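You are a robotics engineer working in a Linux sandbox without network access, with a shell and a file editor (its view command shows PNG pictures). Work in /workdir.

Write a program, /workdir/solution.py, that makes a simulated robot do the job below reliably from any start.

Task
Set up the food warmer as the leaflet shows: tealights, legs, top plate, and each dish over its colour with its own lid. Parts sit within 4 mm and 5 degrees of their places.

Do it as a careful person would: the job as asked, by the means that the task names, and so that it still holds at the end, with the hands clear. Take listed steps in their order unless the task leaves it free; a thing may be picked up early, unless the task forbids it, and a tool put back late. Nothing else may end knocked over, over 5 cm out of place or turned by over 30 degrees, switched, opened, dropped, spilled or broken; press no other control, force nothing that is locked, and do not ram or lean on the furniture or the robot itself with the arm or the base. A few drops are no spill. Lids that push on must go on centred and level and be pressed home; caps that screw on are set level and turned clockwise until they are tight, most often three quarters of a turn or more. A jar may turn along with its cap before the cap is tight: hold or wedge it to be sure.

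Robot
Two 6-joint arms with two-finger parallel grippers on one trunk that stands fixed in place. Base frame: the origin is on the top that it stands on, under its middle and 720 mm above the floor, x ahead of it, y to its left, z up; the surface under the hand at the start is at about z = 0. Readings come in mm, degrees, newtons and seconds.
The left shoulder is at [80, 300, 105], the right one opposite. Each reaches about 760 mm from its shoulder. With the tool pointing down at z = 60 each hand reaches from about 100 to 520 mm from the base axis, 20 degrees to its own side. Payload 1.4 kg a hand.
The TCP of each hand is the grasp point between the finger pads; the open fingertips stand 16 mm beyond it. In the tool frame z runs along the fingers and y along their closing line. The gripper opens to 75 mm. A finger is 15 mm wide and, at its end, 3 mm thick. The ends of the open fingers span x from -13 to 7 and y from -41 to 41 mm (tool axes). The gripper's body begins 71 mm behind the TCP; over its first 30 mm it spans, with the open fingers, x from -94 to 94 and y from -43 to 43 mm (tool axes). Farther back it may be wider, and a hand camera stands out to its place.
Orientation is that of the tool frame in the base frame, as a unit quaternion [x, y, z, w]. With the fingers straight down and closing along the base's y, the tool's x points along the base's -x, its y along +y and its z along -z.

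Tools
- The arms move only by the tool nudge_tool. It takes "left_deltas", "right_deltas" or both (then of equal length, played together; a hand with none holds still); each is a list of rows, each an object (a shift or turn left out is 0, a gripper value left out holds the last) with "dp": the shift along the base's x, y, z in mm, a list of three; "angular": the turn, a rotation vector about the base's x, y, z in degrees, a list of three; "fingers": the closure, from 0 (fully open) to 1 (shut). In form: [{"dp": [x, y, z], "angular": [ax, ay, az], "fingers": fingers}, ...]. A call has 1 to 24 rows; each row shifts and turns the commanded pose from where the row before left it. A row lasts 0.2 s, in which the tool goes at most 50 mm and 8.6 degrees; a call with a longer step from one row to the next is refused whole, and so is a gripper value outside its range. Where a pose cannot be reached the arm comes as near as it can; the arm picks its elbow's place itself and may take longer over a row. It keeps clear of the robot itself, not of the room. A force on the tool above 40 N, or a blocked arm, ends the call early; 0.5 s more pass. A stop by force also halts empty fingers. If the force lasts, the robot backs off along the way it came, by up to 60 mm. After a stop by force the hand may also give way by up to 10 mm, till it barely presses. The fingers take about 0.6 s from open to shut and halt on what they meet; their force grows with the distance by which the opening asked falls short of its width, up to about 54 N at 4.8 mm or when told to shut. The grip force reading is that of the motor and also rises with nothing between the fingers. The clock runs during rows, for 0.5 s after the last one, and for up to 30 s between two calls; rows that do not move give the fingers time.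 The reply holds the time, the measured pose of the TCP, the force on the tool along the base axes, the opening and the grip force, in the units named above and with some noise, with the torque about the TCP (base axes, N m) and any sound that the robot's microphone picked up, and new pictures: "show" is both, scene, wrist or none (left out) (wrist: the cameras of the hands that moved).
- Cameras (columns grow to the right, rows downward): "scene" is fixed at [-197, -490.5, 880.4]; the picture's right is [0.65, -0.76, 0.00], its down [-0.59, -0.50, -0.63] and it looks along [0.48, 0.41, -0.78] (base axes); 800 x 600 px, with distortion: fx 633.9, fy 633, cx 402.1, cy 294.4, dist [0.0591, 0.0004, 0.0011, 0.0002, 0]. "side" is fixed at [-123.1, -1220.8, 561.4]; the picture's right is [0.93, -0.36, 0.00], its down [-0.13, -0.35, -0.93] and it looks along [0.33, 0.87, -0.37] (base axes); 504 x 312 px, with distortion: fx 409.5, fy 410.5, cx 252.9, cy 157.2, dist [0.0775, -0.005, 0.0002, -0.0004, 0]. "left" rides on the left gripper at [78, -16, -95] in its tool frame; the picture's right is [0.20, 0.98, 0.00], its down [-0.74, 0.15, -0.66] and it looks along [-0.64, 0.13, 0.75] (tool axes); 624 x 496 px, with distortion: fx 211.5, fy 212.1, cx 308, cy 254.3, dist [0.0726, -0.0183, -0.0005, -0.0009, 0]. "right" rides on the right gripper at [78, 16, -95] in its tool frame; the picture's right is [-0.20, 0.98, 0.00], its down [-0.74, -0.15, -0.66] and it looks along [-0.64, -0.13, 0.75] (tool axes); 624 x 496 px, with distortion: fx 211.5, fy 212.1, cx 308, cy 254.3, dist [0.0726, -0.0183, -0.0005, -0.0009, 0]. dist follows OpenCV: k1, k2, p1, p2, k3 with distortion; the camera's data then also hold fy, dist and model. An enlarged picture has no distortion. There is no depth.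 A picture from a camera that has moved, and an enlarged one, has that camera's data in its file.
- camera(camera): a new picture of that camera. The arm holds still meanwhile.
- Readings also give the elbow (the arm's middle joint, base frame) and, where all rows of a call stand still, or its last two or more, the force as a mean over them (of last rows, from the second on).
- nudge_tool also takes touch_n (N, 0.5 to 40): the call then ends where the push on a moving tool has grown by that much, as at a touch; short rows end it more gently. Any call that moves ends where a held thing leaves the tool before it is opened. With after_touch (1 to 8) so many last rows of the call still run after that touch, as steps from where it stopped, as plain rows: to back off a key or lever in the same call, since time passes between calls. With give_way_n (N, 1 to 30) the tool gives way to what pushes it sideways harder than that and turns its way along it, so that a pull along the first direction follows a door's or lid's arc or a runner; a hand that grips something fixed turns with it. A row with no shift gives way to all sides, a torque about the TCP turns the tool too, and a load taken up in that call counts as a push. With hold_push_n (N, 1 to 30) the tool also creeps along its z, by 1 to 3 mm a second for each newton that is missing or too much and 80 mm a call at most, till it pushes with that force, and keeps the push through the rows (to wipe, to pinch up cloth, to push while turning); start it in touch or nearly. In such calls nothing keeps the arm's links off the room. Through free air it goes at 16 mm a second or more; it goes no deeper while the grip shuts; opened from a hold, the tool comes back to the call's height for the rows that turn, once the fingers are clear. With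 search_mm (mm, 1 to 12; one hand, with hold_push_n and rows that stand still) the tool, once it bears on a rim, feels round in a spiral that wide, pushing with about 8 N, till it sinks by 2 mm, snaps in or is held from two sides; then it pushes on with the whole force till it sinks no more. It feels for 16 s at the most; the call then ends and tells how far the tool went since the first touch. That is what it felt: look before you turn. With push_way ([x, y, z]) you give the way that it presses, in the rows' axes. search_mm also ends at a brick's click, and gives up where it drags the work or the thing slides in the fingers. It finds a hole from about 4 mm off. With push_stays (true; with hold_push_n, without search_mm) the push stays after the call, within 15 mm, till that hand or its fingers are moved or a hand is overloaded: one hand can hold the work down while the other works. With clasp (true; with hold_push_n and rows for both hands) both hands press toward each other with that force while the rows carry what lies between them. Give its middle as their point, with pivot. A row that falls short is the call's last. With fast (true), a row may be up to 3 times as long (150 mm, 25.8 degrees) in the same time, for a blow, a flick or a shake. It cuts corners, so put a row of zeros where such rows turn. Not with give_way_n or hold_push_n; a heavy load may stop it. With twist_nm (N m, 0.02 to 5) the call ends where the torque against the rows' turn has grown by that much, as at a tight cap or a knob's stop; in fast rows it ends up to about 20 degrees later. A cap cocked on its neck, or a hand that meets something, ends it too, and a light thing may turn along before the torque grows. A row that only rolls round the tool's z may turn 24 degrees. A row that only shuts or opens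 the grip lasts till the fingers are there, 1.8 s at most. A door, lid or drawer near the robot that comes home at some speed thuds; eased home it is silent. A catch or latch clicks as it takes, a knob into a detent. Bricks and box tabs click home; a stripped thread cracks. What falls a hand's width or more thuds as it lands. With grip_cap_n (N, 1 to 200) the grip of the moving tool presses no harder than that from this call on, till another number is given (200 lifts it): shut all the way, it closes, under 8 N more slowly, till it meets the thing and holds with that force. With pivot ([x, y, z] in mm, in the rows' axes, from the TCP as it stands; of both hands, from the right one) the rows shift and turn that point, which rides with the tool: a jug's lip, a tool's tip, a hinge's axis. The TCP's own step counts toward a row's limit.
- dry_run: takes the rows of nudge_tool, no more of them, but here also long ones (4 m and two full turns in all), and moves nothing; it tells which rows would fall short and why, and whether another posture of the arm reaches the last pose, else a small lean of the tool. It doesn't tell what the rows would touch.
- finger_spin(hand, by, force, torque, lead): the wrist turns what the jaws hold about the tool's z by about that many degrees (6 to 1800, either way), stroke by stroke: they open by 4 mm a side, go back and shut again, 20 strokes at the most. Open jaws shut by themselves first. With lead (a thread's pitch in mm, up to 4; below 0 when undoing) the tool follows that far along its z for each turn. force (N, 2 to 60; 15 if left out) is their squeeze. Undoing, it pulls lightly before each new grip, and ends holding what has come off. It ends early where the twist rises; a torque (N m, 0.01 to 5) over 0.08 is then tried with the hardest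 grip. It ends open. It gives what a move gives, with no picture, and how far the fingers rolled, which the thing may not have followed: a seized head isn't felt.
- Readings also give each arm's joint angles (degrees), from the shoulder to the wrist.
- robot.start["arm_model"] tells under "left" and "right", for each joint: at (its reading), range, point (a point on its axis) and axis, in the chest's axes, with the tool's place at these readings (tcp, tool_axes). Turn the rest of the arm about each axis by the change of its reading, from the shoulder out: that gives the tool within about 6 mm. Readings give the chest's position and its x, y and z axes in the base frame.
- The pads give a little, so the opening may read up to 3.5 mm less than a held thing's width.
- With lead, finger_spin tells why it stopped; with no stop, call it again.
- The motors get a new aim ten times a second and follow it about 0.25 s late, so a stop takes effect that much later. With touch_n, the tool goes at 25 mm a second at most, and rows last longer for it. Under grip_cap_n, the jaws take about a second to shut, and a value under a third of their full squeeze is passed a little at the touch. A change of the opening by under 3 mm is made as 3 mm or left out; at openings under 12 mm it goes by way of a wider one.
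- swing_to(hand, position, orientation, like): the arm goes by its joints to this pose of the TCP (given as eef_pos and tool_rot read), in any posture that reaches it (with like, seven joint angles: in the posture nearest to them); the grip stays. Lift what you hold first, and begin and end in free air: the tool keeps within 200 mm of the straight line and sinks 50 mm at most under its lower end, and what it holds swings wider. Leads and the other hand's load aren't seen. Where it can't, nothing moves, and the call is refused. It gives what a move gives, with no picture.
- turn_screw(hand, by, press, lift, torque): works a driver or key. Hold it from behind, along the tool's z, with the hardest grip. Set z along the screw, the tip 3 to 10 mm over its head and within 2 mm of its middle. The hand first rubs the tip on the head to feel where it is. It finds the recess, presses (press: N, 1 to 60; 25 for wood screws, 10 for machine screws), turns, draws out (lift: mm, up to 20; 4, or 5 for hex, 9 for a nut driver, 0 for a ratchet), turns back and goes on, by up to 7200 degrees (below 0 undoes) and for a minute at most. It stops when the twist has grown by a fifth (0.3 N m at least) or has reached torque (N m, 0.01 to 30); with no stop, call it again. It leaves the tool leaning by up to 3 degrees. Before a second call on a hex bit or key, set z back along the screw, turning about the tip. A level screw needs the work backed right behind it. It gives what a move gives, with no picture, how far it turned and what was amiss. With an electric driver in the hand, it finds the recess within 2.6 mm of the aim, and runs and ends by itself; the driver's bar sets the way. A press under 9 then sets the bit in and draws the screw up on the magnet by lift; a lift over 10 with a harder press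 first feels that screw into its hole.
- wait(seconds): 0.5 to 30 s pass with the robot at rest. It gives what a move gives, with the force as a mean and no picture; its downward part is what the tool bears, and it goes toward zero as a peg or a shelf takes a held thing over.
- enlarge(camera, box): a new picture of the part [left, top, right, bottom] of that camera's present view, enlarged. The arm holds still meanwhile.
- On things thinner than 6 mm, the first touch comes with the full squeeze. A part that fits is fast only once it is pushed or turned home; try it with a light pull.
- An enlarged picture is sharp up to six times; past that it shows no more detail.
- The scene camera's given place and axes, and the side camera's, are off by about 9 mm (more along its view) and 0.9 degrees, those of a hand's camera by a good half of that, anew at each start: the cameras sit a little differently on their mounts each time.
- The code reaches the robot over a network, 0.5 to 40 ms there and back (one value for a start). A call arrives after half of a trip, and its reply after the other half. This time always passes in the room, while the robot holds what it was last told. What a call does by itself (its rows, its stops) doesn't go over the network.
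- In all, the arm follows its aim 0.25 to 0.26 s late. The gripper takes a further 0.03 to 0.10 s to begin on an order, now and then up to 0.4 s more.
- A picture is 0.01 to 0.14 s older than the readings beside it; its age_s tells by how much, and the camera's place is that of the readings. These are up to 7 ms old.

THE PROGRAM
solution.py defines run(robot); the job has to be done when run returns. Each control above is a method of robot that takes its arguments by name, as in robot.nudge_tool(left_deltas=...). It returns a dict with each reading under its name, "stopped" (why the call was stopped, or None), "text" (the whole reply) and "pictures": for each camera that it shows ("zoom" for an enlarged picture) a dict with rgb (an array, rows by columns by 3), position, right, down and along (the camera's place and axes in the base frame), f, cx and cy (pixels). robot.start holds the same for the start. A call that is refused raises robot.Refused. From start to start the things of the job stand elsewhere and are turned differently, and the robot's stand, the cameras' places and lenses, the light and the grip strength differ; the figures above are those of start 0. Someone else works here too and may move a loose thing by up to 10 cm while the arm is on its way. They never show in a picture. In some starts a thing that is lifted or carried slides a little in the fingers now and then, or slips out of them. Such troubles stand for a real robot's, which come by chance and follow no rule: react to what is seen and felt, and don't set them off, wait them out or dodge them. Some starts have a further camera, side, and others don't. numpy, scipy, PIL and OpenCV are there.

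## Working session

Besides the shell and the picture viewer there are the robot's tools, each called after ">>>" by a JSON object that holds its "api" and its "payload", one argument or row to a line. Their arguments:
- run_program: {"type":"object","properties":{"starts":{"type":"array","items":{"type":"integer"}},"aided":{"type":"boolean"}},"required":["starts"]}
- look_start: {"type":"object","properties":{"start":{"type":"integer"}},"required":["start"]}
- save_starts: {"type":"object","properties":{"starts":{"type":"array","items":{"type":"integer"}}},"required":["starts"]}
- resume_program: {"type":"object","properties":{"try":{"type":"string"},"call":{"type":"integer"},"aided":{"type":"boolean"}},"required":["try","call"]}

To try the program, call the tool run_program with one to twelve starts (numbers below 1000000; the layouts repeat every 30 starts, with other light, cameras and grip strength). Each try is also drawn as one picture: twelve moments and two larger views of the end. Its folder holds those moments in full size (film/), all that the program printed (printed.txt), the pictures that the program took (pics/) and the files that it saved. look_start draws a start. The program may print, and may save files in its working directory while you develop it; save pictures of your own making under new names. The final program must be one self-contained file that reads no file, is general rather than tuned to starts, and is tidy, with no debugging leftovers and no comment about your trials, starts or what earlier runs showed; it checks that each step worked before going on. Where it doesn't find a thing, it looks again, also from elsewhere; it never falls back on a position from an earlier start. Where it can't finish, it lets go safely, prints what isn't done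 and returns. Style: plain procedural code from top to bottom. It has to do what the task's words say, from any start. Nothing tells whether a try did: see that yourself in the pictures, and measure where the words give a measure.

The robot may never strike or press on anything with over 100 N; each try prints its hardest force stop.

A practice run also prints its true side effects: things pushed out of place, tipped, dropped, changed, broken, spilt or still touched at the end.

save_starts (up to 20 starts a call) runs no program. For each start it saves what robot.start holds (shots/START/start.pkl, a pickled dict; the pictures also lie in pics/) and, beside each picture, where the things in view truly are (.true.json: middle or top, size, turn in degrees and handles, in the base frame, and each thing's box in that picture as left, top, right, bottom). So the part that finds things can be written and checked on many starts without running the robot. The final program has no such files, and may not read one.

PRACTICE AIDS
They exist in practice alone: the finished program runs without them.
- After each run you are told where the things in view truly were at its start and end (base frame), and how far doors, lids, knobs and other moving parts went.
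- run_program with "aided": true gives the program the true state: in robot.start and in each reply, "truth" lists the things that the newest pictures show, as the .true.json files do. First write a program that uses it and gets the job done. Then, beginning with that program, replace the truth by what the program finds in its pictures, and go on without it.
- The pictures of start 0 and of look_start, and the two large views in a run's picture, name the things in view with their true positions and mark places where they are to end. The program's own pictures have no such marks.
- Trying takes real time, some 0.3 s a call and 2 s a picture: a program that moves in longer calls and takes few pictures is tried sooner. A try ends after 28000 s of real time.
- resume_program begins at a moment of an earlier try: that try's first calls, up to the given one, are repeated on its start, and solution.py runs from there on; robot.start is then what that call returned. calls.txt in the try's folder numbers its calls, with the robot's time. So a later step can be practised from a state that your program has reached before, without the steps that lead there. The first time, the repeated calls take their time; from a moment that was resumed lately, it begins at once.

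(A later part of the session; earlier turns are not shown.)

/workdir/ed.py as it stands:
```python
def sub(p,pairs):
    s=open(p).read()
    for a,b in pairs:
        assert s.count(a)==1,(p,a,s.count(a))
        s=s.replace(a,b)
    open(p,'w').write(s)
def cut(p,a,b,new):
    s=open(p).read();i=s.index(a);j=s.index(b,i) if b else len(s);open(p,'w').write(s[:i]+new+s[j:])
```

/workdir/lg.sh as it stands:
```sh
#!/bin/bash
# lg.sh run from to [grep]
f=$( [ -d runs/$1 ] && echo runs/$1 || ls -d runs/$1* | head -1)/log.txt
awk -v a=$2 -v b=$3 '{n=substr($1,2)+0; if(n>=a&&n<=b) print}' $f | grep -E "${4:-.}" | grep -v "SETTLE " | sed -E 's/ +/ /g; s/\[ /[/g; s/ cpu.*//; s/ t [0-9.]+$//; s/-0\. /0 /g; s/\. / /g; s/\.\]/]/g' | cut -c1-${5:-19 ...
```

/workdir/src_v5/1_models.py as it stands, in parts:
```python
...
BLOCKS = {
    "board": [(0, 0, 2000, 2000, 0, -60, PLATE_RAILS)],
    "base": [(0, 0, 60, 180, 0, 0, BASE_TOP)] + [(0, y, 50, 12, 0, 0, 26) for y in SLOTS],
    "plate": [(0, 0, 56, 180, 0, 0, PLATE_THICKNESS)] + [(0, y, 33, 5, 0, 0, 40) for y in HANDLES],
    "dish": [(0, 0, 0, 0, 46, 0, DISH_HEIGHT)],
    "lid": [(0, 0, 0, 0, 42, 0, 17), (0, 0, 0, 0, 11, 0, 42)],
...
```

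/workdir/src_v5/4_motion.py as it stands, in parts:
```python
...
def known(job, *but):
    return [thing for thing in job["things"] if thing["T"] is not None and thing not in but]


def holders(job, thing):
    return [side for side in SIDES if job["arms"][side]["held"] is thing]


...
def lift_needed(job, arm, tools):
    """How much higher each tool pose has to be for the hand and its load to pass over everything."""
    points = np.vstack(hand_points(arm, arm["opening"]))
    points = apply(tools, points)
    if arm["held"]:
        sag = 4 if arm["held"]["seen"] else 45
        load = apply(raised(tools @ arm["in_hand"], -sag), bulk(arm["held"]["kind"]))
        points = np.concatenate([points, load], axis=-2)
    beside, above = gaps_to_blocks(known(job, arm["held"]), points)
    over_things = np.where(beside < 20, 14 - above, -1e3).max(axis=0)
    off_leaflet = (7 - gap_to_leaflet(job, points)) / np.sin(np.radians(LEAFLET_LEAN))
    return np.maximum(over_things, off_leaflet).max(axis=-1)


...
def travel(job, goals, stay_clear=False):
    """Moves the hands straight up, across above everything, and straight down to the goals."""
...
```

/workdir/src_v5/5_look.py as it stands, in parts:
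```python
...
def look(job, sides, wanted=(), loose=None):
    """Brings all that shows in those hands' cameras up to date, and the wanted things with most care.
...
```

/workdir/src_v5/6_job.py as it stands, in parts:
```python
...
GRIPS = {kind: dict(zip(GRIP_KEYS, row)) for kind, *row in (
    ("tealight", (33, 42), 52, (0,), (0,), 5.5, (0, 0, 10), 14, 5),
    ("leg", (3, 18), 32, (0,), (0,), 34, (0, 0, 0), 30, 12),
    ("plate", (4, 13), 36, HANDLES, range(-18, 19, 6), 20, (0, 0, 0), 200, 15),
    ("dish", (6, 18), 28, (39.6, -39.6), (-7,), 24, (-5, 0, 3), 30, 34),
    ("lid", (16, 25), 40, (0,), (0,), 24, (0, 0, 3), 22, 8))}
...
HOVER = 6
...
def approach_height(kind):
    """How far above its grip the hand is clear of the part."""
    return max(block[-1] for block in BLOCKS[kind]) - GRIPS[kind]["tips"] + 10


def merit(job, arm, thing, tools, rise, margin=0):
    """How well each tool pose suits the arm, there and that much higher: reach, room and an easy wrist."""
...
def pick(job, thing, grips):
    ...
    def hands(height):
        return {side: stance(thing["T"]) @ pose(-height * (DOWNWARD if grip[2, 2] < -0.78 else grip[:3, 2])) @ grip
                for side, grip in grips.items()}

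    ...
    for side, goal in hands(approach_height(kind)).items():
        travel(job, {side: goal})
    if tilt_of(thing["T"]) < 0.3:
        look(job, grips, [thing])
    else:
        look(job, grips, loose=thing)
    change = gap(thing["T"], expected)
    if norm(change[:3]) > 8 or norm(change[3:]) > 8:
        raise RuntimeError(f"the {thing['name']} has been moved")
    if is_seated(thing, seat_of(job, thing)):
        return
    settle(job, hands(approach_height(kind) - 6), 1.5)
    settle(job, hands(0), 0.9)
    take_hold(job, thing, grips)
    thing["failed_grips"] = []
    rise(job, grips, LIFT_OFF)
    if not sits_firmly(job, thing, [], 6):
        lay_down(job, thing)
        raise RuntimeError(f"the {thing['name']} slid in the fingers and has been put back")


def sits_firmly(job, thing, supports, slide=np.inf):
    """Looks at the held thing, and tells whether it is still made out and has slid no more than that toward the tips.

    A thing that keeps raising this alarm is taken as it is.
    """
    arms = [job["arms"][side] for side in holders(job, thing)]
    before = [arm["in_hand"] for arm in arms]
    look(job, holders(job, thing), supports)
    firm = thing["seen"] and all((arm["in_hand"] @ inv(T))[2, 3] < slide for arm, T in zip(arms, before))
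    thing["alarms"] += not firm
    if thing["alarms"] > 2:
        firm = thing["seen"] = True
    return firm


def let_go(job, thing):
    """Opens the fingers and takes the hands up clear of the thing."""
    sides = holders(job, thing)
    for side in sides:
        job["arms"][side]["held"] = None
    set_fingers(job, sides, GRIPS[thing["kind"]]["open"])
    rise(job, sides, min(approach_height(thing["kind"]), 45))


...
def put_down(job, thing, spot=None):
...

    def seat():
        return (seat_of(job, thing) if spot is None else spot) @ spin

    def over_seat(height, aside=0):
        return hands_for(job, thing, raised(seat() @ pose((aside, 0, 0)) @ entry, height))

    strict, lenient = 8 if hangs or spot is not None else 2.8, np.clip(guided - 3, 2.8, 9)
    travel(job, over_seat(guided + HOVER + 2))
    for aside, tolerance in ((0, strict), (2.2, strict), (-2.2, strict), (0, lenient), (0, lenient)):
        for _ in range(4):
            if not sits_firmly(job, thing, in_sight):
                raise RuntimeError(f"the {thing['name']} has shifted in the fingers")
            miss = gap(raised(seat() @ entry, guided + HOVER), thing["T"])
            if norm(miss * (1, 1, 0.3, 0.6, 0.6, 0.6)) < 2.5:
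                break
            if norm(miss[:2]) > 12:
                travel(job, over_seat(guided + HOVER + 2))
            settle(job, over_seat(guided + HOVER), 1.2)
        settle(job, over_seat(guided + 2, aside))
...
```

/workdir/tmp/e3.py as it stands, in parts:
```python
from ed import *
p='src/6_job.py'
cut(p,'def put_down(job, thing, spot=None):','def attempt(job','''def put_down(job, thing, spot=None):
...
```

```bash
cd /workdir; ./lg.sh 024_start52 218 252 '.' 180 | grep -v 'locate cam'| head -40; echo; ./lg.sh 023_start39 236 245 '\.r|\.l' 180
```

```text
[218] .l n2 cmd [-1.2 0.3 -2.3 0 0 0 ] got [-1.4 0.8 -4.5 0.2 0.5 0 ] at [445.5 217.3 114.3] F [0.5 -1.1 -0.4] op 32.0 g 0.0
[218] settled [0.3 -0.6 2.3 0.2 0.5 -0.1]
[219] .l n11 cmd [0.5 -0.6 -57.6 0.1 0.6 -0.1] got [1.8 -0.5 -52.7 0.2 0 -0.2] at [447.3 216.8 61.6] F [1.1 0.5 1 ] op 32.0 g 0.0
[220] .l n2 cmd [-1.3 -0.1 -3 0 0 0 ] got [-0.8 -0.2 -2.6 0.1 0.1 0 ] at [446.5 216.6 59 ] F [-0.2 1.1 1 ] op 32.0 g 0.2
[221] .l n2 cmd [-0.4 0.1 -2.4 0 0 0 ] got [-0.5 0.2 -3.3 0 0.2 0 ] at [446 216.8 55.7] F [0.4 0.1 1.1] op 32.0 g 0.0
[221] settled [0.1 -0.1 0.9 -0.1 0.3 0.2]
[222] .l n3 cmd [0 0 0 0 0 0] got [0.4 -0.3 -2.1 0.1 0.1 0 ] at [446.4 216.5 53.6] F [-0.7 0.3 0.6] op 13.4 g 30.9
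[223] .l n4 cmd [0.3 -0.3 17.9 0.1 0.1 0 ] got [-1.3 0.3 13 0.3 0.6 0.2] at [445.1 216.8 66.6] F [-0.9 0.3 -0.9] op 13.4 g 31.2
[224] refit leg 1 slack 0.7/1.6 support 0.64 change [0.3 -0.2 0 0.1 -0.3 -0.1]
[224] refit leg 1 slack 2.0/1.8 support 0.43 change [0.7 3.5 3 4.8 -0.2 -0.1]
[224] refit leg 1 slack 3.0/2.3 support 0.65 change [1.3 -1.9 -0.2 -0.6 -1.2 -0.3]
[224] refit leg 1 slack 7.0/4.4 support 0.66 change [1.5 -3.8 0.3 -1.8 -1.3 -0.6]
[224] look leg 1 [446.8 209.1 20.9] yaw -90.8 tilt 0.4 change [1.4 0.6 0.1 0.1 -0.3 0 ] TRUE [440.0, 215.0] foot 21.0 yaw 0.0 tilt 1
[224] PUT_DOWN leg 1 spot [224.9 55.7 8 ] yaw 90.0 tilt 0.0
[225] .l n24 cmd [-196 -145.7 11.6 1.6 -1 0.8] got [-194.9 -146.3 14.5 1.5 -1.1 0.4] at [250.2 70.5 81.1] F [1.6 -1.3 -0.3] op 13.6 g 27.8
[226] .l n3 cmd [-18.6 -3.7 0.1 0.1 -0.2 0.1] got [-18.7 -3.6 0.6 0.2 -0.3 0.5] at [231.5 66.9 81.7] F [0.5 -1.7 0.2] op 13.6 g 27.1
[227] .l n2 cmd [0.2 0.2 -6.4 -0.4 -0.4 -0.2] got [0.4 -0.4 -1.2 -0.5 -0.5 -0.1] at [231.9 66.5 80.5] F [1.5 -3.5 4.5] op 13.6 g 27.9
[228] refit leg 1 slack 0.7/1.6 support 0.00 change [0 0 0 0 0 0]
[228] refit leg 1 slack 2.0/1.8 support 0.25 change [-0.6 -0.7 -2.1 -1.2 -1.1 0.9]
[228] refit leg 1 slack 3.0/2.3 support 0.22 change [0.5 -2.3 -2.2 -4.6 -0.9 0.6]
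[228] refit leg 1 slack 7.0/4.4 support 0.59 change [-1.5 3.1 -20.3 0.3 0.5 0.2]
[228] look leg 1 [224 54.2 30.9] yaw -90.1 tilt 0.3 change [-1.1 -0.7 -2.4 -0.1 0.2 -0.2] TRUE [220.0, 58.0] foot 8.0 yaw 1.0 tilt 0
[228] !!!! Setback: the leg 1 has shifted in the fingers.
[228] LAY_DOWN leg 1
[229] .l n4 cmd [0.8 0.8 53.4 0.1 -0.2 0.2] got [1.5 -0.8 44.8 -0.2 -0.2 0 ] at [233.4 65.7 125.3] F [0.4 -0.7 -0.7] op 13.6 g 27.1
[230] .l n2 cmd [0 0 -3 0 0 0] got [-1 0.7 -1.2 0 0 0 ] at [232.4 66.4 124.1] F [0.3 -0.2 -1.9] op 13.6 g 27.5
[231] .l n2 cmd [0.7 -0.5 -3 0 0 0 ] got [1 0.5 -2.5 -0.1 0.1 0.2] at [233.4 66.9 121.6] F [0.5 -0.7 -0.3] op 13.6 g 28.0
[232] .l n2 cmd [0 -0.9 -3 0 0 0 ] got [0.1 -0.9 -2.8 -0.1 -0.1 -0.1] at [233.5 66 118.8] F [0 -0.5 -0.1] op 13.6 g 27.9
[233] .l n2 cmd [-0.1 -0.2 -3 0 0 0 ] got [0.2 0.2 -1.7 0.2 0 -0.1] at [233.7 66.2 117.1] F [0 1.6 -1.4] op 13.6 g 26.8
[234] .l n2 cmd [-0.2 -0.4 -3 0 0 0 ] got [-0.4 -1.1 -1.7 0 -0.2 0 ] at [233.3 65.1 115.4] F [0.4 0.3 0.6] op 13.6 g 28.0
[235] .l n2 cmd [0.1 0.4 -3 0 0 0 ] got [0.1 0.1 -3.5 0.1 0.1 0 ] at [233.4 65.2 111.9] F [-0.1 0.4 -0.3] op 13.6 g 27.5
[236] .l n2 cmd [0 0.3 -3 0 0 0 ] got [-0.1 0.8 -3.5 0 0 0 ] at [233.3 66 108.4] F [0.1 0.1 -0.7] op 13.6 g 27.8
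[237] .l n2 cmd [0.1 -0.2 -3 0 0 0 ] got [-0.4 0.1 -3.6 0 0 0 ] at [232.9 66.1 104.8] F [0.1 0.1 -0.6] op 13.6 g 27.5
[238] .l n2 cmd [0.4 -0.3 -3 0 0 0 ] got [-0.1 -0.5 -2.2 -0.1 0.1 0 ] at [232.8 65.6 102.6] F [0.9 -0.3 0.2] op 13.6 g 27.8
[239] .l n2 cmd [0.5 0 -3 0 0 0 ] got [0 0 -2.2 0 -0.2 0 ] at [232.8 65.6 100.4] F [-0.2 -0.2 0.1] op 13.6 g 27.5
[240] .l n2 cmd [0.5 0 -3 0 0 0 ] got [0.6 0 -4.6 0.1 0.1 0 ] at [233.4 65.6 95.8] F [0.6 -1.5 -0.4] op 13.6 g 27.5
[241] .l n2 cmd [0 0 -3 0 0 0] got [0.3 -0.4 -2.3 -0.1 -0.1 0 ] at [233.7 65.2 93.5] F [-0.4 -0.4 0.1] op 13.6 g 27.3
[242] .l n2 cmd [-0.2 0.3 -3 0 0 0 ] got [0.4 0 -3 0 0 0 ] at [234.1 65.2 90.5] F [0.7 0.3 1.1] op 13.6 g 27.5
[243] .l n2 cmd [-0.5 0.3 -3 0 0 0 ] got [-1.1 0.9 -3 0.2 0.2 0 ] at [233 66.1 87.5] F [0.2 -0.5 0.1] op 13.6 g 27.7
[244] .l n2 cmd [0.3 -0.3 -3 0 0 0 ] got [0.7 -1.4 -2.1 -0.2 -0.2 0 ] at [233.7 64.7 85.4] F [-0.7 0.6 -0.6] op 13.6 g 28.1

[236] .r n2 cmd [-0.5 0.4 -4.4 -0.8 0.1 0.3] got [-0.1 0.9 -3.9 -0.6 0.2 0 ] at [233.8 45 118.7] F [-1.1 -2.3 -0.8] op 31.5 g 0.1
[237] .r n11 cmd [-1 -0.9 -59.9 -0.6 0.1 0 ] got [-1.3 0 -59.9 -0.3 0.2 0.2] at [232.5 45 58.8] F [0.6 -0.2 0.1] op 31.5 g 0.0
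[238] .r n2 cmd [0.4 -0.9 0 0 0 0 ] got [0.5 -0.5 -0.1 -0.1 0.1 0 ] at [233 44.5 58.7] F [1 0.8 0.5] op 31.5 g 0.1
[239] .r n3 cmd [0 0 0 0 0 0] got [-0.4 0.1 0 -0.2 -0.2 -0.2] at [232.6 44.6 58.7] F [0.2 -1.4 0.8] op 13.6 g 29.3
[240] .r n5 cmd [-0.4 0.2 20 -0.2 -0.2 -0.2] got [0.1 -1 16.7 -0.3 0.2 0 ] at [232.7 43.6 75.4] F [-2.4 -3.8 -3.1] op 13.6 g 28.8
[242] .r n24 cmd [76.3 -287.5 31.5 -0.5 -0.5 -58.6] got [75.9 -285.8 32.5 -0.8 -0.4 -58.4] at [308.6 -242.2 107.9] F [0.2 1.3 -0.7] op 13.6 g 29.1
[243] .r n13 cmd [-67.2 -99.4 -8 -0.3 -0.2 -30.6] got [-54.9 -89.1 -3.1 3.2 -3.1 -31.4] at [253.7 -331.3 104.8] F [2.9 1.9 4.5] op 13.6 g 29.0
[244] .r n4 cmd [-12 -10.9 -12.6 -2.6 3 0.6] got [-1.5 -1.5 -0.8 0.5 -0.6 0 ] at [252.2 -332.8 104 ] F [5 5.2 17.1] op 13.6 g 29.0
```

```bash
cd /workdir; grep -h "SEARCH \['" runs/02[0234]*/log.txt | sed -E 's/.*SEARCH//' | sort | uniq -c | sort -rn | head -20; cat > tmp/e4.py <<'EOF'
from ed import *
p='src/6_job.py'
sub(p,[('''    """How far above its grip the hand is clear of the part."""
    return max(block[-1] for block in BLOCKS[kind]) - GRIPS[kind]["tips"] + 10
''','''    """How far above its grip the hand is clear of the part, and of a lid or dish that someone has put beside it."""
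    return max(block[-1] for block in BLOCKS[kind] + BLOCKS["lid"]) - GRIPS[kind]["tips"] + 10
'''),
('''        raise RuntimeError(f"the {thing['name']} has been moved")
''','''        raise RuntimeError(f"the {thing['name']} has been moved")
    worths = [merit(job, job["arms"][side], thing, goal[None], 0, margin=3)[0] for side, goal in hands(0).items()]
    if (min(worths) == -np.inf or not all(other["seen"] for other in known(job))) and heeded(thing):
        raise RuntimeError(f"something has been moved near the {thing['name']}")
'''),
('''    travel(job, over_seat(guided + HOVER + 2))
    for aside,''','''    travel(job, over_seat(guided + HOVER + 2), stay_clear=True)
    for aside,'''),
('for _ in range(4):\n            if not sits','for _ in range(5):\n            if not sits'),
('''                travel(job, over_seat(guided + HOVER + 2))
''','''                travel(job, over_seat(guided + HOVER + 2), stay_clear=True)
'''),
])
cut(p,'def sits_firmly(','def let_go(','''def heeded(thing):
    """Counts an alarm about the thing. If these keep recurring, the pictures mislead and the work goes on."""
    thing["alarms"] += 1
    return thing["alarms"] <= 3


def sits_firmly(job, thing, supports, slide=np.inf):
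    """Looks at the held thing, and tells whether it still shows and has slid no more than that toward the tips."""
    arms = [job["arms"][side] for side in holders(job, thing)]
    before = [arm["in_hand"] for arm in arms]
    look(job, holders(job, thing), supports)
    slid = max((arm["in_hand"] @ inv(T))[2, 3] for arm, T in zip(arms, before))
    if (slid > slide or not thing["seen"]) and heeded(thing):
        return False
    thing["seen"] = True
    return True


''')
sub('src/4_motion.py',[('''        sag = 4 if arm["held"]["seen"] else 45
''','''        sag = 45 if not arm["held"]["seen"] else 24 if arm["held"]["kind"] == "leg" else 4
'''),
('''to pass over everything."""''','''to pass over everything.

    A leg has room to slide a long way down between the fingers, and a load that isn't made out may hang anyhow.
    """''')])
EOF
PYTHONPATH=. python3 tmp/e4.py; ./build.sh dev; (timeout 500 python3 plan_test.py 2 3 > tmp/p2.txt &) ; timeout 500 python3 plan_test.py 1 3; sleep 5; cat tmp/p2.txt
```

```text
     11  ['green dish']
      5  ['yellow dish']
      3  ['red dish']
      3  ['plate']
      3  ['leg 1']
      2  ['yellow lid']
      2  ['green lid']
      1  ['tealight 2']
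      1  ['red lid']
      1  ['base']
      1  ['base', 'red dish', 'yellow dish']
      1  ['base', 'leg 1']
True -3.4 -1.9 t1L t1R t2L t2R t3L l1L l1R l2L l2R ppLR rdR ydL ydR gdL gdR rlR ylR glR 404 36s 1 ['']
True -0.9 6.6 t1L t1R t2L t2R t3L l1L l1R l2L ppLR rdR ydL ydR gdL gdR rlR ylR glR 378 34s 1 ['']
True -0.2 1.5 t1L t1R t2L t2R t3L l1L l1R l2L ppLR rdR ydL ydR gdL gdR rlR ylR glR 378 30s 1 ['']
True -7.8 -0.8 t1L t1R t2L t2R t3L l1L l1R l2L l2R ppLR rdR ydL ydR gdL gdR rlR ylR glR 402 35s 1 ['']
True 0.7 0.9 t1L t1R t2L t2R t3L l1L l1R l2L ppLR rdR ydL ydR gdL gdR rlR ylR glR 378 33s 1 ['']
True -1.6 -4.9 t1L t1R t2L t2R t3L l1L l1R l2L ppLR rdL ydL ydR gdL gdR rlR ylR glR 374 36s 1 ['']
```

>>> {"api": "run_program", "payload": {
  "starts": [44,52,54,55,56,57,58,59,60,61,62,63],
  "aided": true
}}

```text
start 44: the program ran to its end; ended at 1039 s after 685 calls; force stops 0; side effects: none; picture: runs/025_start44/film.png
truly, at the start (base frame, mm): warmer leg middle [441.0, 215.0, 53.0], turned 0.0 degrees; warmer leg middle [441.0, 338.0, 53.0], turned 0.0 degrees; top plate middle [406.0, -190.0, 40.0], turned -90.0 degrees; tealight middle [473.0, 40.0, 16.0], turned -90.0 degrees; red dish middle [221.0, 185.0, 27.0], turned -90.0 degrees; red dish lid middle [331.0, -450.0, 29.0], turned -90.0 degrees; tealight middle [473.0, 112.0, 16.0], turned -90.0 degrees; yellow dish middle [346.0, 205.0, 27.0], turned -90.0 degrees; yellow dish lid middle [445.0, -450.0, 29.0], turned -90.0 degrees; tealight middle [371.0, 325.0, 16.0], turned -90.0 degrees; green dish middle [271.0, 315.0, 27.0], turned -90.0 degrees; green dish lid middle [217.0, -450.0, 29.0], turned -90.0 degrees; warmer base middle [241.0, -190.0, 21.0], turned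 -90.0 degrees; warmer parts board middle [331.0, -60.0, 10.0], turned -90.0 degrees; blue drying cloth middle [602.0, -497.0, 22.0], its own corners [[544.0, -388.0, 1.0], [603.0, -503.0, 1.0], [513.0, -625.0, 13.0], [666.0, -511.0, 1.0]], 18% lying open; food warmer leaflet middle [609.0, -35.0, 133.0], turned -90.0 degrees
truly, at the end (base frame, mm): warmer leg middle [240.0, -348.0, 66.0], turned -90.0 degrees; warmer leg middle [241.0, -32.0, 66.0], turned -90.0 degrees; top plate middle [240.0, -190.0, 117.0], turned -90.0 degrees; tealight middle [241.0, -288.0, 30.0], turned -168.0 degrees; red dish middle [241.0, -91.0, 86.0], turned -53.0 degrees; red dish lid middle [241.0, -91.0, 119.0], turned -29.0 degrees; tealight middle [241.0, -190.0, 30.0], turned -108.0 degrees; yellow dish middle [241.0, -191.0, 86.0], turned -134.0 degrees; yellow dish lid middle [241.0, -190.0, 119.0], turned 13.0 degrees; tealight middle [241.0, -92.0, 30.0], turned 114.0 degrees; green dish middle [241.0, -290.0, 86.0], turned -149.0 degrees; green dish lid middle [241.0, -290.0, 119.0], turned -48.0 degrees; warmer base middle [241.0, -190.0, 21.0], turned -90.0 degrees; blue drying cloth middle [602.0, -497.0, 22.0], its own corners [[544.0, -388.0, 1.0], [603.0, -503.0, 1.0], [513.0, -625.0, 13.0], [666.0, -511.0, 1.0]], 18% lying open; warmer parts board middle [331.0, -60.0, 10.0], turned -90.0 degrees
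The food warmer is set up.

start 52: the program ran to its end; ended at 1094 s after 638 calls; force stops 0; side effects: none; picture: runs/025_start52/film.png
truly, at the start (base frame, mm): warmer leg middle [441.0, 215.0, 53.0], turned 0.0 degrees; warmer leg middle [441.0, 338.0, 53.0], turned 0.0 degrees; top plate middle [406.0, -190.0, 40.0], turned -90.0 degrees; tealight middle [473.0, 40.0, 16.0], turned -90.0 degrees; red dish middle [221.0, 185.0, 27.0], turned -90.0 degrees; red dish lid middle [331.0, -450.0, 29.0], turned -90.0 degrees; tealight middle [473.0, 112.0, 16.0], turned -90.0 degrees; yellow dish middle [346.0, 205.0, 27.0], turned -90.0 degrees; yellow dish lid middle [445.0, -450.0, 29.0], turned -90.0 degrees; tealight middle [371.0, 325.0, 16.0], turned -90.0 degrees; green dish middle [271.0, 315.0, 27.0], turned -90.0 degrees; green dish lid middle [217.0, -450.0, 29.0], turned -90.0 degrees; warmer base middle [241.0, -190.0, 21.0], turned -90.0 degrees; food warmer leaflet middle [599.0, -115.0, 133.0], turned -90.0 degrees; warmer parts board middle [331.0, -60.0, 10.0], turned -90.0 degrees; blue drying cloth middle [602.0, -497.0, 22.0], its own corners [[544.0, -388.0, 1.0], [603.0, -503.0, 1.0], [513.0, -625.0, 13.0], [666.0, -511.0, 1.0]], 18% lying open
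truly, at the end (base frame, mm): warmer leg middle [239.0, -348.0, 72.0], turned -89.0 degrees; warmer leg middle [221.0, 60.0, 53.0], turned -179.0 degrees; top plate middle [405.0, -189.0, 40.0], turned -90.0 degrees; tealight middle [241.0, -288.0, 30.0], turned 123.0 degrees; red dish middle [221.0, 185.0, 27.0], turned -90.0 degrees; red dish lid middle [331.0, -450.0, 29.0], turned -90.0 degrees; tealight middle [241.0, -191.0, 30.0], turned -60.0 degrees; yellow dish middle [346.0, 205.0, 27.0], turned -90.0 degrees; yellow dish lid middle [445.0, -450.0, 29.0], turned -90.0 degrees; tealight middle [241.0, -92.0, 30.0], turned 115.0 degrees; green dish middle [271.0, 315.0, 27.0], turned -90.0 degrees; green dish lid middle [217.0, -450.0, 29.0], turned -90.0 degrees; warmer base middle [241.0, -190.0, 21.0], turned -90.0 degrees; warmer parts board middle [331.0, -60.0, 10.0], turned -90.0 degrees; blue drying cloth middle [602.0, -497.0, 22.0], its own corners [[544.0, -388.0, 1.0], [603.0, -503.0, 1.0], [513.0, -625.0, 13.0], [666.0, -511.0, 1.0]], 18% lying open
Setback: something is in the hand's way.
Setback: the leg 1 slid in the fingers and has been put back.
Setback: the leg 1 has been moved.
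Setback: something is in the hand's way.
Setback: something has been moved near the leg 1.
Setback: no hand can get at the leg 1.
Setback: no hand can get at the leg 1.
Setback: giving up on the leg 1.
Not in place: plate, red dish, yellow dish, green dish, red lid, yellow lid, green lid, leg 1, leg 2

start 54: the program ran to its end; ended at 977 s after 624 calls; force stops 0; side effects: none; picture: runs/025_start54/film.png
truly, at the start (base frame, mm): warmer leg middle [441.0, 215.0, 53.0], turned 0.0 degrees; warmer leg middle [441.0, 338.0, 53.0], turned 0.0 degrees; top plate middle [406.0, -190.0, 40.0], turned -90.0 degrees; tealight middle [473.0, 40.0, 16.0], turned -90.0 degrees; red dish middle [221.0, 185.0, 27.0], turned -90.0 degrees; red dish lid middle [331.0, -450.0, 29.0], turned -90.0 degrees; tealight middle [473.0, 112.0, 16.0], turned -90.0 degrees; yellow dish middle [346.0, 205.0, 27.0], turned -90.0 degrees; yellow dish lid middle [445.0, -450.0, 29.0], turned -90.0 degrees; tealight middle [371.0, 325.0, 16.0], turned -90.0 degrees; green dish middle [271.0, 315.0, 27.0], turned -90.0 degrees; green dish lid middle [217.0, -450.0, 29.0], turned -90.0 degrees; warmer base middle [241.0, -190.0, 21.0], turned -90.0 degrees; warmer parts board middle [331.0, -60.0, 10.0], turned -90.0 degrees; blue drying cloth middle [602.0, -497.0, 22.0], its own corners [[544.0, -388.0, 1.0], [603.0, -503.0, 1.0], [513.0, -625.0, 13.0], [666.0, -511.0, 1.0]], 18% lying open; food warmer leaflet middle [607.0, -61.0, 133.0], turned -90.0 degrees
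truly, at the end (base frame, mm): warmer leg middle [241.0, -348.0, 66.0], turned -90.0 degrees; warmer leg middle [241.0, -32.0, 66.0], turned -90.0 degrees; top plate middle [240.0, -190.0, 117.0], turned -90.0 degrees; tealight middle [241.0, -288.0, 30.0], turned 119.0 degrees; red dish middle [240.0, -90.0, 86.0], turned -54.0 degrees; red dish lid middle [240.0, -90.0, 119.0], turned -24.0 degrees; tealight middle [241.0, -191.0, 30.0], turned -96.0 degrees; yellow dish middle [240.0, -192.0, 86.0], turned -137.0 degrees; yellow dish lid middle [241.0, -190.0, 119.0], turned 12.0 degrees; tealight middle [241.0, -92.0, 30.0], turned 114.0 degrees; green dish middle [240.0, -289.0, 86.0], turned -144.0 degrees; green dish lid middle [241.0, -288.0, 119.0], turned -54.0 degrees; warmer base middle [241.0, -190.0, 21.0], turned -90.0 degrees; blue drying cloth middle [602.0, -497.0, 22.0], its own corners [[544.0, -388.0, 1.0], [603.0, -503.0, 1.0], [513.0, -625.0, 13.0], [666.0, -511.0, 1.0]], 18% lying open; warmer parts board middle [331.0, -60.0, 10.0], turned -90.0 degrees
The food warmer is set up.

start 55: the program ran to its end; ended at 983 s after 639 calls; force stops 0; side effects: none; picture: runs/025_start55/film.png
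truly, at the start (base frame, mm): warmer leg middle [441.0, 215.0, 53.0], turned 0.0 degrees; warmer leg middle [441.0, 338.0, 53.0], turned 0.0 degrees; top plate middle [406.0, -190.0, 40.0], turned -90.0 degrees; tealight middle [473.0, 40.0, 16.0], turned -90.0 degrees; red dish middle [221.0, 185.0, 27.0], turned -90.0 degrees; red dish lid middle [331.0, -450.0, 29.0], turned -90.0 degrees; tealight middle [473.0, 112.0, 16.0], turned -90.0 degrees; yellow dish middle [346.0, 205.0, 27.0], turned -90.0 degrees; yellow dish lid middle [445.0, -450.0, 29.0], turned -90.0 degrees; tealight middle [371.0, 325.0, 16.0], turned -90.0 degrees; green dish middle [271.0, 315.0, 27.0], turned -90.0 degrees; green dish lid middle [217.0, -450.0, 29.0], turned -90.0 degrees; warmer base middle [241.0, -190.0, 21.0], turned -90.0 degrees; warmer parts board middle [331.0, -60.0, 10.0], turned -90.0 degrees; blue drying cloth middle [602.0, -497.0, 22.0], its own corners [[544.0, -388.0, 1.0], [603.0, -503.0, 1.0], [513.0, -625.0, 13.0], [666.0, -511.0, 1.0]], 18% lying open; food warmer leaflet middle [599.0, -60.0, 133.0], turned -90.0 degrees
truly, at the end (base frame, mm): warmer leg middle [241.0, -348.0, 66.0], turned -90.0 degrees; warmer leg middle [242.0, -32.0, 66.0], turned -90.0 degrees; top plate middle [241.0, -189.0, 117.0], turned -90.0 degrees; tealight middle [241.0, -288.0, 30.0], turned 126.0 degrees; red dish middle [242.0, -89.0, 86.0], turned -154.0 degrees; red dish lid middle [241.0, -90.0, 119.0], turned -35.0 degrees; tealight middle [241.0, -190.0, 30.0], turned -83.0 degrees; yellow dish middle [240.0, -191.0, 86.0], turned -102.0 degrees; yellow dish lid middle [241.0, -189.0, 119.0], turned -59.0 degrees; tealight middle [241.0, -92.0, 30.0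], turned 107.0 degrees; green dish middle [239.0, -288.0, 86.0], turned -150.0 degrees; green dish lid middle [239.0, -288.0, 119.0], turned -60.0 degrees; warmer base middle [241.0, -190.0, 21.0], turned -90.0 degrees; warmer parts board middle [331.0, -60.0, 10.0], turned -90.0 degrees; blue drying cloth middle [602.0, -497.0, 22.0], its own corners [[544.0, -388.0, 1.0], [603.0, -503.0, 1.0], [513.0, -625.0, 13.0], [666.0, -511.0, 1.0]], 18% lying open
Setback: the yellow dish has been moved.
The food warmer is set up.

start 56: the program ran to its end; ended at 1077 s after 696 calls; force stops 0; side effects: none; picture: runs/025_start56/film.png
truly, at the start (base frame, mm): warmer leg middle [441.0, 215.0, 53.0], turned 0.0 degrees; warmer leg middle [441.0, 338.0, 53.0], turned 0.0 degrees; top plate middle [406.0, -190.0, 40.0], turned -90.0 degrees; tealight middle [473.0, 40.0, 16.0], turned -90.0 degrees; red dish middle [221.0, 185.0, 27.0], turned -90.0 degrees; red dish lid middle [331.0, -450.0, 29.0], turned -90.0 degrees; tealight middle [473.0, 112.0, 16.0], turned -90.0 degrees; yellow dish middle [346.0, 205.0, 27.0], turned -90.0 degrees; yellow dish lid middle [445.0, -450.0, 29.0], turned -90.0 degrees; tealight middle [371.0, 325.0, 16.0], turned -90.0 degrees; green dish middle [271.0, 315.0, 27.0], turned -90.0 degrees; green dish lid middle [217.0, -450.0, 29.0], turned -90.0 degrees; warmer base middle [241.0, -190.0, 21.0], turned -90.0 degrees; warmer parts board middle [331.0, -60.0, 10.0], turned -90.0 degrees; blue drying cloth middle [602.0, -497.0, 22.0], its own corners [[544.0, -388.0, 1.0], [603.0, -503.0, 1.0], [513.0, -625.0, 13.0], [666.0, -511.0, 1.0]], 18% lying open; food warmer leaflet middle [599.0, -60.0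, 133.0], turned -90.0 degrees
truly, at the end (base frame, mm): warmer leg middle [241.0, -349.0, 66.0], turned -90.0 degrees; warmer leg middle [241.0, -32.0, 66.0], turned -90.0 degrees; top plate middle [241.0, -191.0, 117.0], turned -90.0 degrees; tealight middle [241.0, -288.0, 30.0], turned 156.0 degrees; red dish middle [241.0, -93.0, 86.0], turned -52.0 degrees; red dish lid middle [242.0, -91.0, 119.0], turned -25.0 degrees; tealight middle [241.0, -190.0, 30.0], turned -119.0 degrees; yellow dish middle [242.0, -190.0, 86.0], turned -138.0 degrees; yellow dish lid middle [243.0, -190.0, 119.0], turned 12.0 degrees; tealight middle [241.0, -91.0, 30.0], turned 115.0 degrees; green dish middle [240.0, -290.0, 86.0], turned -151.0 degrees; green dish lid middle [240.0, -289.0, 119.0], turned -48.0 degrees; warmer base middle [241.0, -190.0, 21.0], turned -90.0 degrees; blue drying cloth middle [602.0, -497.0, 22.0], its own corners [[544.0, -388.0, 1.0], [603.0, -503.0, 1.0], [513.0, -625.0, 13.0], [666.0, -511.0, 1.0]], 18% lying open; warmer parts board middle [331.0, -60.0, 10.0], turned -90.0 degrees
Setback: the tealight 3 isn't where it was.
The food warmer is set up.

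start 57: the program ran to its end; ended at 1017 s after 658 calls; force stops 0; side effects: none; picture: runs/025_start57/film.png
truly, at the start (base frame, mm): warmer leg middle [441.0, 215.0, 53.0], turned 0.0 degrees; warmer leg middle [441.0, 338.0, 53.0], turned 0.0 degrees; top plate middle [406.0, -190.0, 40.0], turned -90.0 degrees; tealight middle [473.0, 40.0, 16.0], turned -90.0 degrees; red dish middle [221.0, 185.0, 27.0], turned -90.0 degrees; red dish lid middle [331.0, -450.0, 29.0], turned -90.0 degrees; tealight middle [473.0, 112.0, 16.0], turned -90.0 degrees; yellow dish middle [346.0, 205.0, 27.0], turned -90.0 degrees; yellow dish lid middle [445.0, -450.0, 29.0], turned -90.0 degrees; tealight middle [371.0, 325.0, 16.0], turned -90.0 degrees; green dish middle [271.0, 315.0, 27.0], turned -90.0 degrees; green dish lid middle [217.0, -450.0, 29.0], turned -90.0 degrees; warmer base middle [241.0, -190.0, 21.0], turned -90.0 degrees; warmer parts board middle [331.0, -60.0, 10.0], turned -90.0 degrees; blue drying cloth middle [602.0, -497.0, 22.0], its own corners [[544.0, -388.0, 1.0], [603.0, -503.0, 1.0], [513.0, -625.0, 13.0], [666.0, -511.0, 1.0]], 18% lying open; food warmer leaflet middle [599.0, -60.0, 133.0], turned -90.0 degrees
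truly, at the end (base frame, mm): warmer leg middle [240.0, -348.0, 66.0], turned -90.0 degrees; warmer leg middle [241.0, -32.0, 66.0], turned -90.0 degrees; top plate middle [240.0, -190.0, 117.0], turned -90.0 degrees; tealight middle [241.0, -288.0, 30.0], turned -149.0 degrees; red dish middle [238.0, -91.0, 86.0], turned -57.0 degrees; red dish lid middle [239.0, -91.0, 119.0], turned -37.0 degrees; tealight middle [241.0, -190.0, 30.0], turned -54.0 degrees; yellow dish middle [238.0, -191.0, 86.0], turned -126.0 degrees; yellow dish lid middle [239.0, -191.0, 119.0], turned 11.0 degrees; tealight middle [241.0, -92.0, 30.0], turned 114.0 degrees; green dish middle [241.0, -291.0, 86.0], turned -138.0 degrees; green dish lid middle [240.0, -291.0, 119.0], turned -55.0 degrees; warmer base middle [241.0, -190.0, 21.0], turned -90.0 degrees; warmer parts board middle [331.0, -60.0, 10.0], turned -90.0 degrees; blue drying cloth middle [602.0, -497.0, 22.0], its own corners [[544.0, -388.0, 1.0], [603.0, -503.0, 1.0], [513.0, -625.0, 13.0], [666.0, -511.0, 1.0]], 18% lying open
The food warmer is set up.

start 58: the program ran to its end; ended at 1078 s after 697 calls; force stops 0; side effects: none; picture: runs/025_start58/film.png
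truly, at the start (base frame, mm): warmer leg middle [441.0, 215.0, 53.0], turned 0.0 degrees; warmer leg middle [441.0, 338.0, 53.0], turned 0.0 degrees; top plate middle [406.0, -190.0, 40.0], turned -90.0 degrees; tealight middle [473.0, 40.0, 16.0], turned -90.0 degrees; red dish middle [221.0, 185.0, 27.0], turned -90.0 degrees; red dish lid middle [331.0, -450.0, 29.0], turned -90.0 degrees; tealight middle [473.0, 112.0, 16.0], turned -90.0 degrees; yellow dish middle [346.0, 205.0, 27.0], turned -90.0 degrees; yellow dish lid middle [445.0, -450.0, 29.0], turned -90.0 degrees; tealight middle [371.0, 325.0, 16.0], turned -90.0 degrees; green dish middle [271.0, 315.0, 27.0], turned -90.0 degrees; green dish lid middle [217.0, -450.0, 29.0], turned -90.0 degrees; warmer base middle [241.0, -190.0, 21.0], turned -90.0 degrees; warmer parts board middle [331.0, -60.0, 10.0], turned -90.0 degrees; blue drying cloth middle [602.0, -497.0, 22.0], its own corners [[544.0, -388.0, 1.0], [603.0, -503.0, 1.0], [513.0, -625.0, 13.0], [666.0, -511.0, 1.0]], 18% lying open; food warmer leaflet middle [599.0, -60.0, 133.0], turned -90.0 degrees
truly, at the end (base frame, mm): warmer leg middle [241.0, -348.0, 66.0], turned -90.0 degrees; warmer leg middle [241.0, -32.0, 66.0], turned 90.0 degrees; top plate middle [240.0, -191.0, 117.0], turned -90.0 degrees; tealight middle [241.0, -288.0, 30.0], turned 133.0 degrees; red dish middle [241.0, -90.0, 86.0], turned -78.0 degrees; red dish lid middle [240.0, -91.0, 119.0], turned -36.0 degrees; tealight middle [241.0, -191.0, 30.0], turned -60.0 degrees; yellow dish middle [241.0, -191.0, 86.0], turned -112.0 degrees; yellow dish lid middle [242.0, -190.0, 119.0], turned 13.0 degrees; tealight middle [241.0, -92.0, 30.0],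 turned 113.0 degrees; green dish middle [240.0, -290.0, 86.0], turned -143.0 degrees; green dish lid middle [240.0, -289.0, 119.0], turned -49.0 degrees; warmer base middle [241.0, -190.0, 21.0], turned -90.0 degrees; warmer parts board middle [331.0, -60.0, 10.0], turned -90.0 degrees; blue drying cloth middle [602.0, -497.0, 22.0], its own corners [[544.0, -388.0, 1.0], [603.0, -503.0, 1.0], [513.0, -625.0, 13.0], [666.0, -511.0, 1.0]], 18% lying open
The food warmer is set up.

start 59: the program ran to its end; ended at 996 s after 633 calls; force stops 0; side effects: none; picture: runs/025_start59/film.png
truly, at the start (base frame, mm): warmer leg middle [441.0, 215.0, 53.0], turned 0.0 degrees; warmer leg middle [441.0, 338.0, 53.0], turned 0.0 degrees; top plate middle [406.0, -190.0, 40.0], turned -90.0 degrees; tealight middle [473.0, 40.0, 16.0], turned -90.0 degrees; red dish middle [221.0, 185.0, 27.0], turned -90.0 degrees; red dish lid middle [331.0, -450.0, 29.0], turned -90.0 degrees; tealight middle [473.0, 112.0, 16.0], turned -90.0 degrees; yellow dish middle [346.0, 205.0, 27.0], turned -90.0 degrees; yellow dish lid middle [445.0, -450.0, 29.0], turned -90.0 degrees; tealight middle [371.0, 325.0, 16.0], turned -90.0 degrees; green dish middle [271.0, 315.0, 27.0], turned -90.0 degrees; green dish lid middle [217.0, -450.0, 29.0], turned -90.0 degrees; warmer base middle [241.0, -190.0, 21.0], turned -90.0 degrees; warmer parts board middle [331.0, -60.0, 10.0], turned -90.0 degrees; blue drying cloth middle [602.0, -497.0, 22.0], its own corners [[544.0, -388.0, 1.0], [603.0, -503.0, 1.0], [513.0, -625.0, 13.0], [666.0, -511.0, 1.0]], 18% lying open; food warmer leaflet middle [604.0, -36.0, 133.0], turned -89.0 degrees
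truly, at the end (base frame, mm): warmer leg middle [241.0, -348.0, 66.0], turned -90.0 degrees; warmer leg middle [241.0, -32.0, 66.0], turned -90.0 degrees; top plate middle [240.0, -190.0, 117.0], turned -90.0 degrees; tealight middle [241.0, -288.0, 30.0], turned -156.0 degrees; red dish middle [242.0, -90.0, 86.0], turned -60.0 degrees; red dish lid middle [242.0, -90.0, 119.0], turned -30.0 degrees; tealight middle [240.0, -190.0, 30.0], turned -89.0 degrees; yellow dish middle [241.0, -192.0, 86.0], turned -125.0 degrees; yellow dish lid middle [241.0, -190.0, 119.0], turned 13.0 degrees; tealight middle [240.0, -92.0, 30.0], turned 107.0 degrees; green dish middle [239.0, -290.0, 86.0], turned -136.0 degrees; green dish lid middle [240.0, -289.0, 119.0], turned -48.0 degrees; warmer base middle [241.0, -190.0, 21.0], turned -90.0 degrees; blue drying cloth middle [602.0, -497.0, 22.0], its own corners [[544.0, -388.0, 1.0], [603.0, -503.0, 1.0], [513.0, -625.0, 13.0], [666.0, -511.0, 1.0]], 18% lying open; warmer parts board middle [331.0, -60.0, 10.0], turned -90.0 degrees
The food warmer is set up.

start 60: the program ran to its end; ended at 1132 s after 731 calls; force stops 0; side effects: none; picture: runs/025_start60/film.png
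truly, at the start (base frame, mm): warmer leg middle [441.0, 215.0, 53.0], turned 0.0 degrees; warmer leg middle [441.0, 338.0, 53.0], turned 0.0 degrees; top plate middle [406.0, -190.0, 40.0], turned -90.0 degrees; tealight middle [473.0, 40.0, 16.0], turned -90.0 degrees; red dish middle [221.0, 185.0, 27.0], turned -90.0 degrees; red dish lid middle [331.0, -450.0, 29.0], turned -90.0 degrees; tealight middle [473.0, 112.0, 16.0], turned -90.0 degrees; yellow dish middle [346.0, 205.0, 27.0], turned -90.0 degrees; yellow dish lid middle [445.0, -450.0, 29.0], turned -90.0 degrees; tealight middle [371.0, 325.0, 16.0], turned -90.0 degrees; green dish middle [271.0, 315.0, 27.0], turned -90.0 degrees; green dish lid middle [217.0, -450.0, 29.0], turned -90.0 degrees; warmer base middle [241.0, -190.0, 21.0], turned -90.0 degrees; warmer parts board middle [331.0, -60.0, 10.0], turned -90.0 degrees; blue drying cloth middle [602.0, -497.0, 22.0], its own corners [[544.0, -388.0, 1.0], [603.0, -503.0, 1.0], [513.0, -625.0, 13.0], [666.0, -511.0, 1.0]], 18% lying open; food warmer leaflet middle [601.0, -48.0, 133.0], turned -90.0 degrees
truly, at the end (base frame, mm): warmer leg middle [241.0, -348.0, 66.0], turned -90.0 degrees; warmer leg middle [241.0, -32.0, 66.0], turned -90.0 degrees; top plate middle [241.0, -191.0, 117.0], turned -90.0 degrees; tealight middle [242.0, -288.0, 30.0], turned -147.0 degrees; red dish middle [240.0, -92.0, 86.0], turned -75.0 degrees; red dish lid middle [240.0, -93.0, 119.0], turned -36.0 degrees; tealight middle [241.0, -190.0, 30.0], turned -113.0 degrees; yellow dish middle [240.0, -191.0, 86.0], turned -120.0 degrees; yellow dish lid middle [241.0, -191.0, 119.0], turned 6.0 degrees; tealight middle [242.0, -92.0, 30.0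], turned 115.0 degrees; green dish middle [241.0, -290.0, 86.0], turned -142.0 degrees; green dish lid middle [240.0, -288.0, 119.0], turned -47.0 degrees; warmer base middle [241.0, -190.0, 21.0], turned -90.0 degrees; warmer parts board middle [331.0, -60.0, 10.0], turned -90.0 degrees; blue drying cloth middle [602.0, -497.0, 22.0], its own corners [[544.0, -388.0, 1.0], [603.0, -503.0, 1.0], [513.0, -625.0, 13.0], [666.0, -511.0, 1.0]], 18% lying open
Setback: the tealight 2 isn't where it was.
The food warmer is set up.

start 61: the program ran to its end; ended at 1075 s after 680 calls; force stops 0; side effects: none; picture: runs/025_start61/film.png
truly, at the start (base frame, mm): warmer leg middle [441.0, 215.0, 53.0], turned 0.0 degrees; warmer leg middle [441.0, 338.0, 53.0], turned 0.0 degrees; top plate middle [406.0, -190.0, 40.0], turned -90.0 degrees; tealight middle [473.0, 40.0, 16.0], turned -90.0 degrees; red dish middle [221.0, 185.0, 27.0], turned -90.0 degrees; red dish lid middle [331.0, -450.0, 29.0], turned -90.0 degrees; tealight middle [473.0, 112.0, 16.0], turned -90.0 degrees; yellow dish middle [346.0, 205.0, 27.0], turned -90.0 degrees; yellow dish lid middle [445.0, -450.0, 29.0], turned -90.0 degrees; tealight middle [371.0, 325.0, 16.0], turned -90.0 degrees; green dish middle [271.0, 315.0, 27.0], turned -90.0 degrees; green dish lid middle [217.0, -450.0, 29.0], turned -90.0 degrees; warmer base middle [241.0, -190.0, 21.0], turned -90.0 degrees; warmer parts board middle [331.0, -60.0, 10.0], turned -90.0 degrees; blue drying cloth middle [602.0, -497.0, 22.0], its own corners [[544.0, -388.0, 1.0], [603.0, -503.0, 1.0], [513.0, -625.0, 13.0], [666.0, -511.0, 1.0]], 18% lying open; food warmer leaflet middle [599.0, -60.0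, 133.0], turned -90.0 degrees
truly, at the end (base frame, mm): warmer leg middle [240.0, -348.0, 66.0], turned -90.0 degrees; warmer leg middle [241.0, -32.0, 66.0], turned -90.0 degrees; top plate middle [241.0, -191.0, 117.0], turned -90.0 degrees; tealight middle [241.0, -288.0, 30.0], turned -161.0 degrees; red dish middle [240.0, -91.0, 86.0], turned -55.0 degrees; red dish lid middle [241.0, -91.0, 119.0], turned -36.0 degrees; tealight middle [242.0, -191.0, 30.0], turned -91.0 degrees; yellow dish middle [239.0, -191.0, 86.0], turned -119.0 degrees; yellow dish lid middle [240.0, -190.0, 119.0], turned 6.0 degrees; tealight middle [241.0, -92.0, 30.0], turned 114.0 degrees; green dish middle [239.0, -290.0, 86.0], turned -143.0 degrees; green dish lid middle [240.0, -290.0, 119.0], turned -47.0 degrees; warmer base middle [241.0, -190.0, 21.0], turned -90.0 degrees; blue drying cloth middle [602.0, -497.0, 22.0], its own corners [[544.0, -388.0, 1.0], [603.0, -503.0, 1.0], [513.0, -625.0, 13.0], [666.0, -511.0, 1.0]], 18% lying open; warmer parts board middle [331.0, -60.0, 10.0], turned -90.0 degrees
Setback: the green lid slipped out of the right hand.
The food warmer is set up.

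start 62: the program ran to its end; ended at 1013 s after 648 calls; force stops 0; side effects: none; picture: runs/025_start62/film.png
truly, at the start (base frame, mm): warmer leg middle [441.0, 215.0, 53.0], turned 0.0 degrees; warmer leg middle [441.0, 338.0, 53.0], turned 0.0 degrees; top plate middle [406.0, -190.0, 40.0], turned -90.0 degrees; tealight middle [473.0, 40.0, 16.0], turned -90.0 degrees; red dish middle [221.0, 185.0, 27.0], turned -90.0 degrees; red dish lid middle [331.0, -450.0, 29.0], turned -90.0 degrees; tealight middle [473.0, 112.0, 16.0], turned -90.0 degrees; yellow dish middle [346.0, 205.0, 27.0], turned -90.0 degrees; yellow dish lid middle [445.0, -450.0, 29.0], turned -90.0 degrees; tealight middle [371.0, 325.0, 16.0], turned -90.0 degrees; green dish middle [271.0, 315.0, 27.0], turned -90.0 degrees; green dish lid middle [217.0, -450.0, 29.0], turned -90.0 degrees; warmer base middle [241.0, -190.0, 21.0], turned -90.0 degrees; warmer parts board middle [331.0, -60.0, 10.0], turned -90.0 degrees; blue drying cloth middle [602.0, -497.0, 22.0], its own corners [[544.0, -388.0, 1.0], [603.0, -503.0, 1.0], [513.0, -625.0, 13.0], [666.0, -511.0, 1.0]], 18% lying open; food warmer leaflet middle [599.0, -60.0, 133.0], turned -90.0 degrees
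truly, at the end (base frame, mm): warmer leg middle [241.0, -348.0, 66.0], turned -90.0 degrees; warmer leg middle [241.0, -32.0, 66.0], turned -90.0 degrees; top plate middle [240.0, -190.0, 117.0], turned -90.0 degrees; tealight middle [240.0, -288.0, 30.0], turned -161.0 degrees; red dish middle [239.0, -90.0, 86.0], turned -54.0 degrees; red dish lid middle [240.0, -90.0, 119.0], turned -30.0 degrees; tealight middle [242.0, -190.0, 30.0], turned -94.0 degrees; yellow dish middle [242.0, -191.0, 86.0], turned -124.0 degrees; yellow dish lid middle [242.0, -191.0, 119.0], turned 13.0 degrees; tealight middle [241.0, -92.0, 30.0], turned 114.0 degrees; green dish middle [241.0, -289.0, 86.0], turned -142.0 degrees; green dish lid middle [240.0, -289.0, 119.0], turned -59.0 degrees; warmer base middle [241.0, -190.0, 21.0], turned -90.0 degrees; blue drying cloth middle [602.0, -497.0, 22.0], its own corners [[544.0, -388.0, 1.0], [603.0, -503.0, 1.0], [513.0, -625.0, 13.0], [666.0, -511.0, 1.0]], 18% lying open; warmer parts board middle [331.0, -60.0, 10.0], turned -90.0 degrees
Setback: the leg 2 slid in the fingers and has been put back.
The food warmer is set up.

start 63: the program ran to its end; ended at 637 s after 498 calls; force stops 0; side effects: none; picture: runs/025_start63/film.png
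truly, at the start (base frame, mm): warmer leg middle [441.0, 215.0, 53.0], turned 0.0 degrees; warmer leg middle [441.0, 338.0, 53.0], turned 0.0 degrees; top plate middle [406.0, -190.0, 40.0], turned -90.0 degrees; tealight middle [473.0, 40.0, 16.0], turned -90.0 degrees; red dish middle [221.0, 185.0, 27.0], turned -90.0 degrees; red dish lid middle [331.0, -450.0, 29.0], turned -90.0 degrees; tealight middle [473.0, 112.0, 16.0], turned -90.0 degrees; yellow dish middle [346.0, 205.0, 27.0], turned -90.0 degrees; yellow dish lid middle [445.0, -450.0, 29.0], turned -90.0 degrees; tealight middle [371.0, 325.0, 16.0], turned -90.0 degrees; green dish middle [271.0, 315.0, 27.0], turned -90.0 degrees; green dish lid middle [217.0, -450.0, 29.0], turned -90.0 degrees; warmer base middle [241.0, -190.0, 21.0], turned -90.0 degrees; warmer parts board middle [331.0, -60.0, 10.0], turned -90.0 degrees; blue drying cloth middle [602.0, -497.0, 22.0], its own corners [[544.0, -388.0, 1.0], [603.0, -503.0, 1.0], [513.0, -625.0, 13.0], [666.0, -511.0, 1.0]], 18% lying open; food warmer leaflet middle [599.0, -60.0, 133.0], turned -90.0 degrees
truly, at the end (base frame, mm): warmer leg middle [441.0, 215.0, 53.0], turned 0.0 degrees; warmer leg middle [441.0, 338.0, 53.0], turned 0.0 degrees; top plate middle [406.0, -190.0, 40.0], turned -90.0 degrees; tealight middle [241.0, -287.0, 30.0], turned -170.0 degrees; red dish middle [221.0, 185.0, 27.0], turned -90.0 degrees; red dish lid middle [331.0, -450.0, 29.0], turned -90.0 degrees; tealight middle [244.0, -189.0, 33.0], turned -139.0 degrees; yellow dish middle [346.0, 205.0, 27.0], turned -90.0 degrees; yellow dish lid middle [445.0, -450.0, 29.0], turned -90.0 degrees; tealight middle [371.0, 325.0, 16.0], turned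 -90.0 degrees; green dish middle [271.0, 315.0, 27.0], turned -90.0 degrees; green dish lid middle [217.0, -450.0, 29.0], turned -90.0 degrees; warmer base middle [241.0, -190.0, 21.0], turned -90.0 degrees; blue drying cloth middle [602.0, -497.0, 22.0], its own corners [[544.0, -388.0, 1.0], [603.0, -503.0, 1.0], [513.0, -625.0, 13.0], [666.0, -511.0, 1.0]], 18% lying open; warmer parts board middle [331.0, -60.0, 10.0], turned -90.0 degrees
Setback: giving up on the tealight 2.
Not in place: plate, red dish, yellow dish, green dish, red lid, yellow lid, green lid, leg 1, leg 2, tealight 1, tealight 2
```

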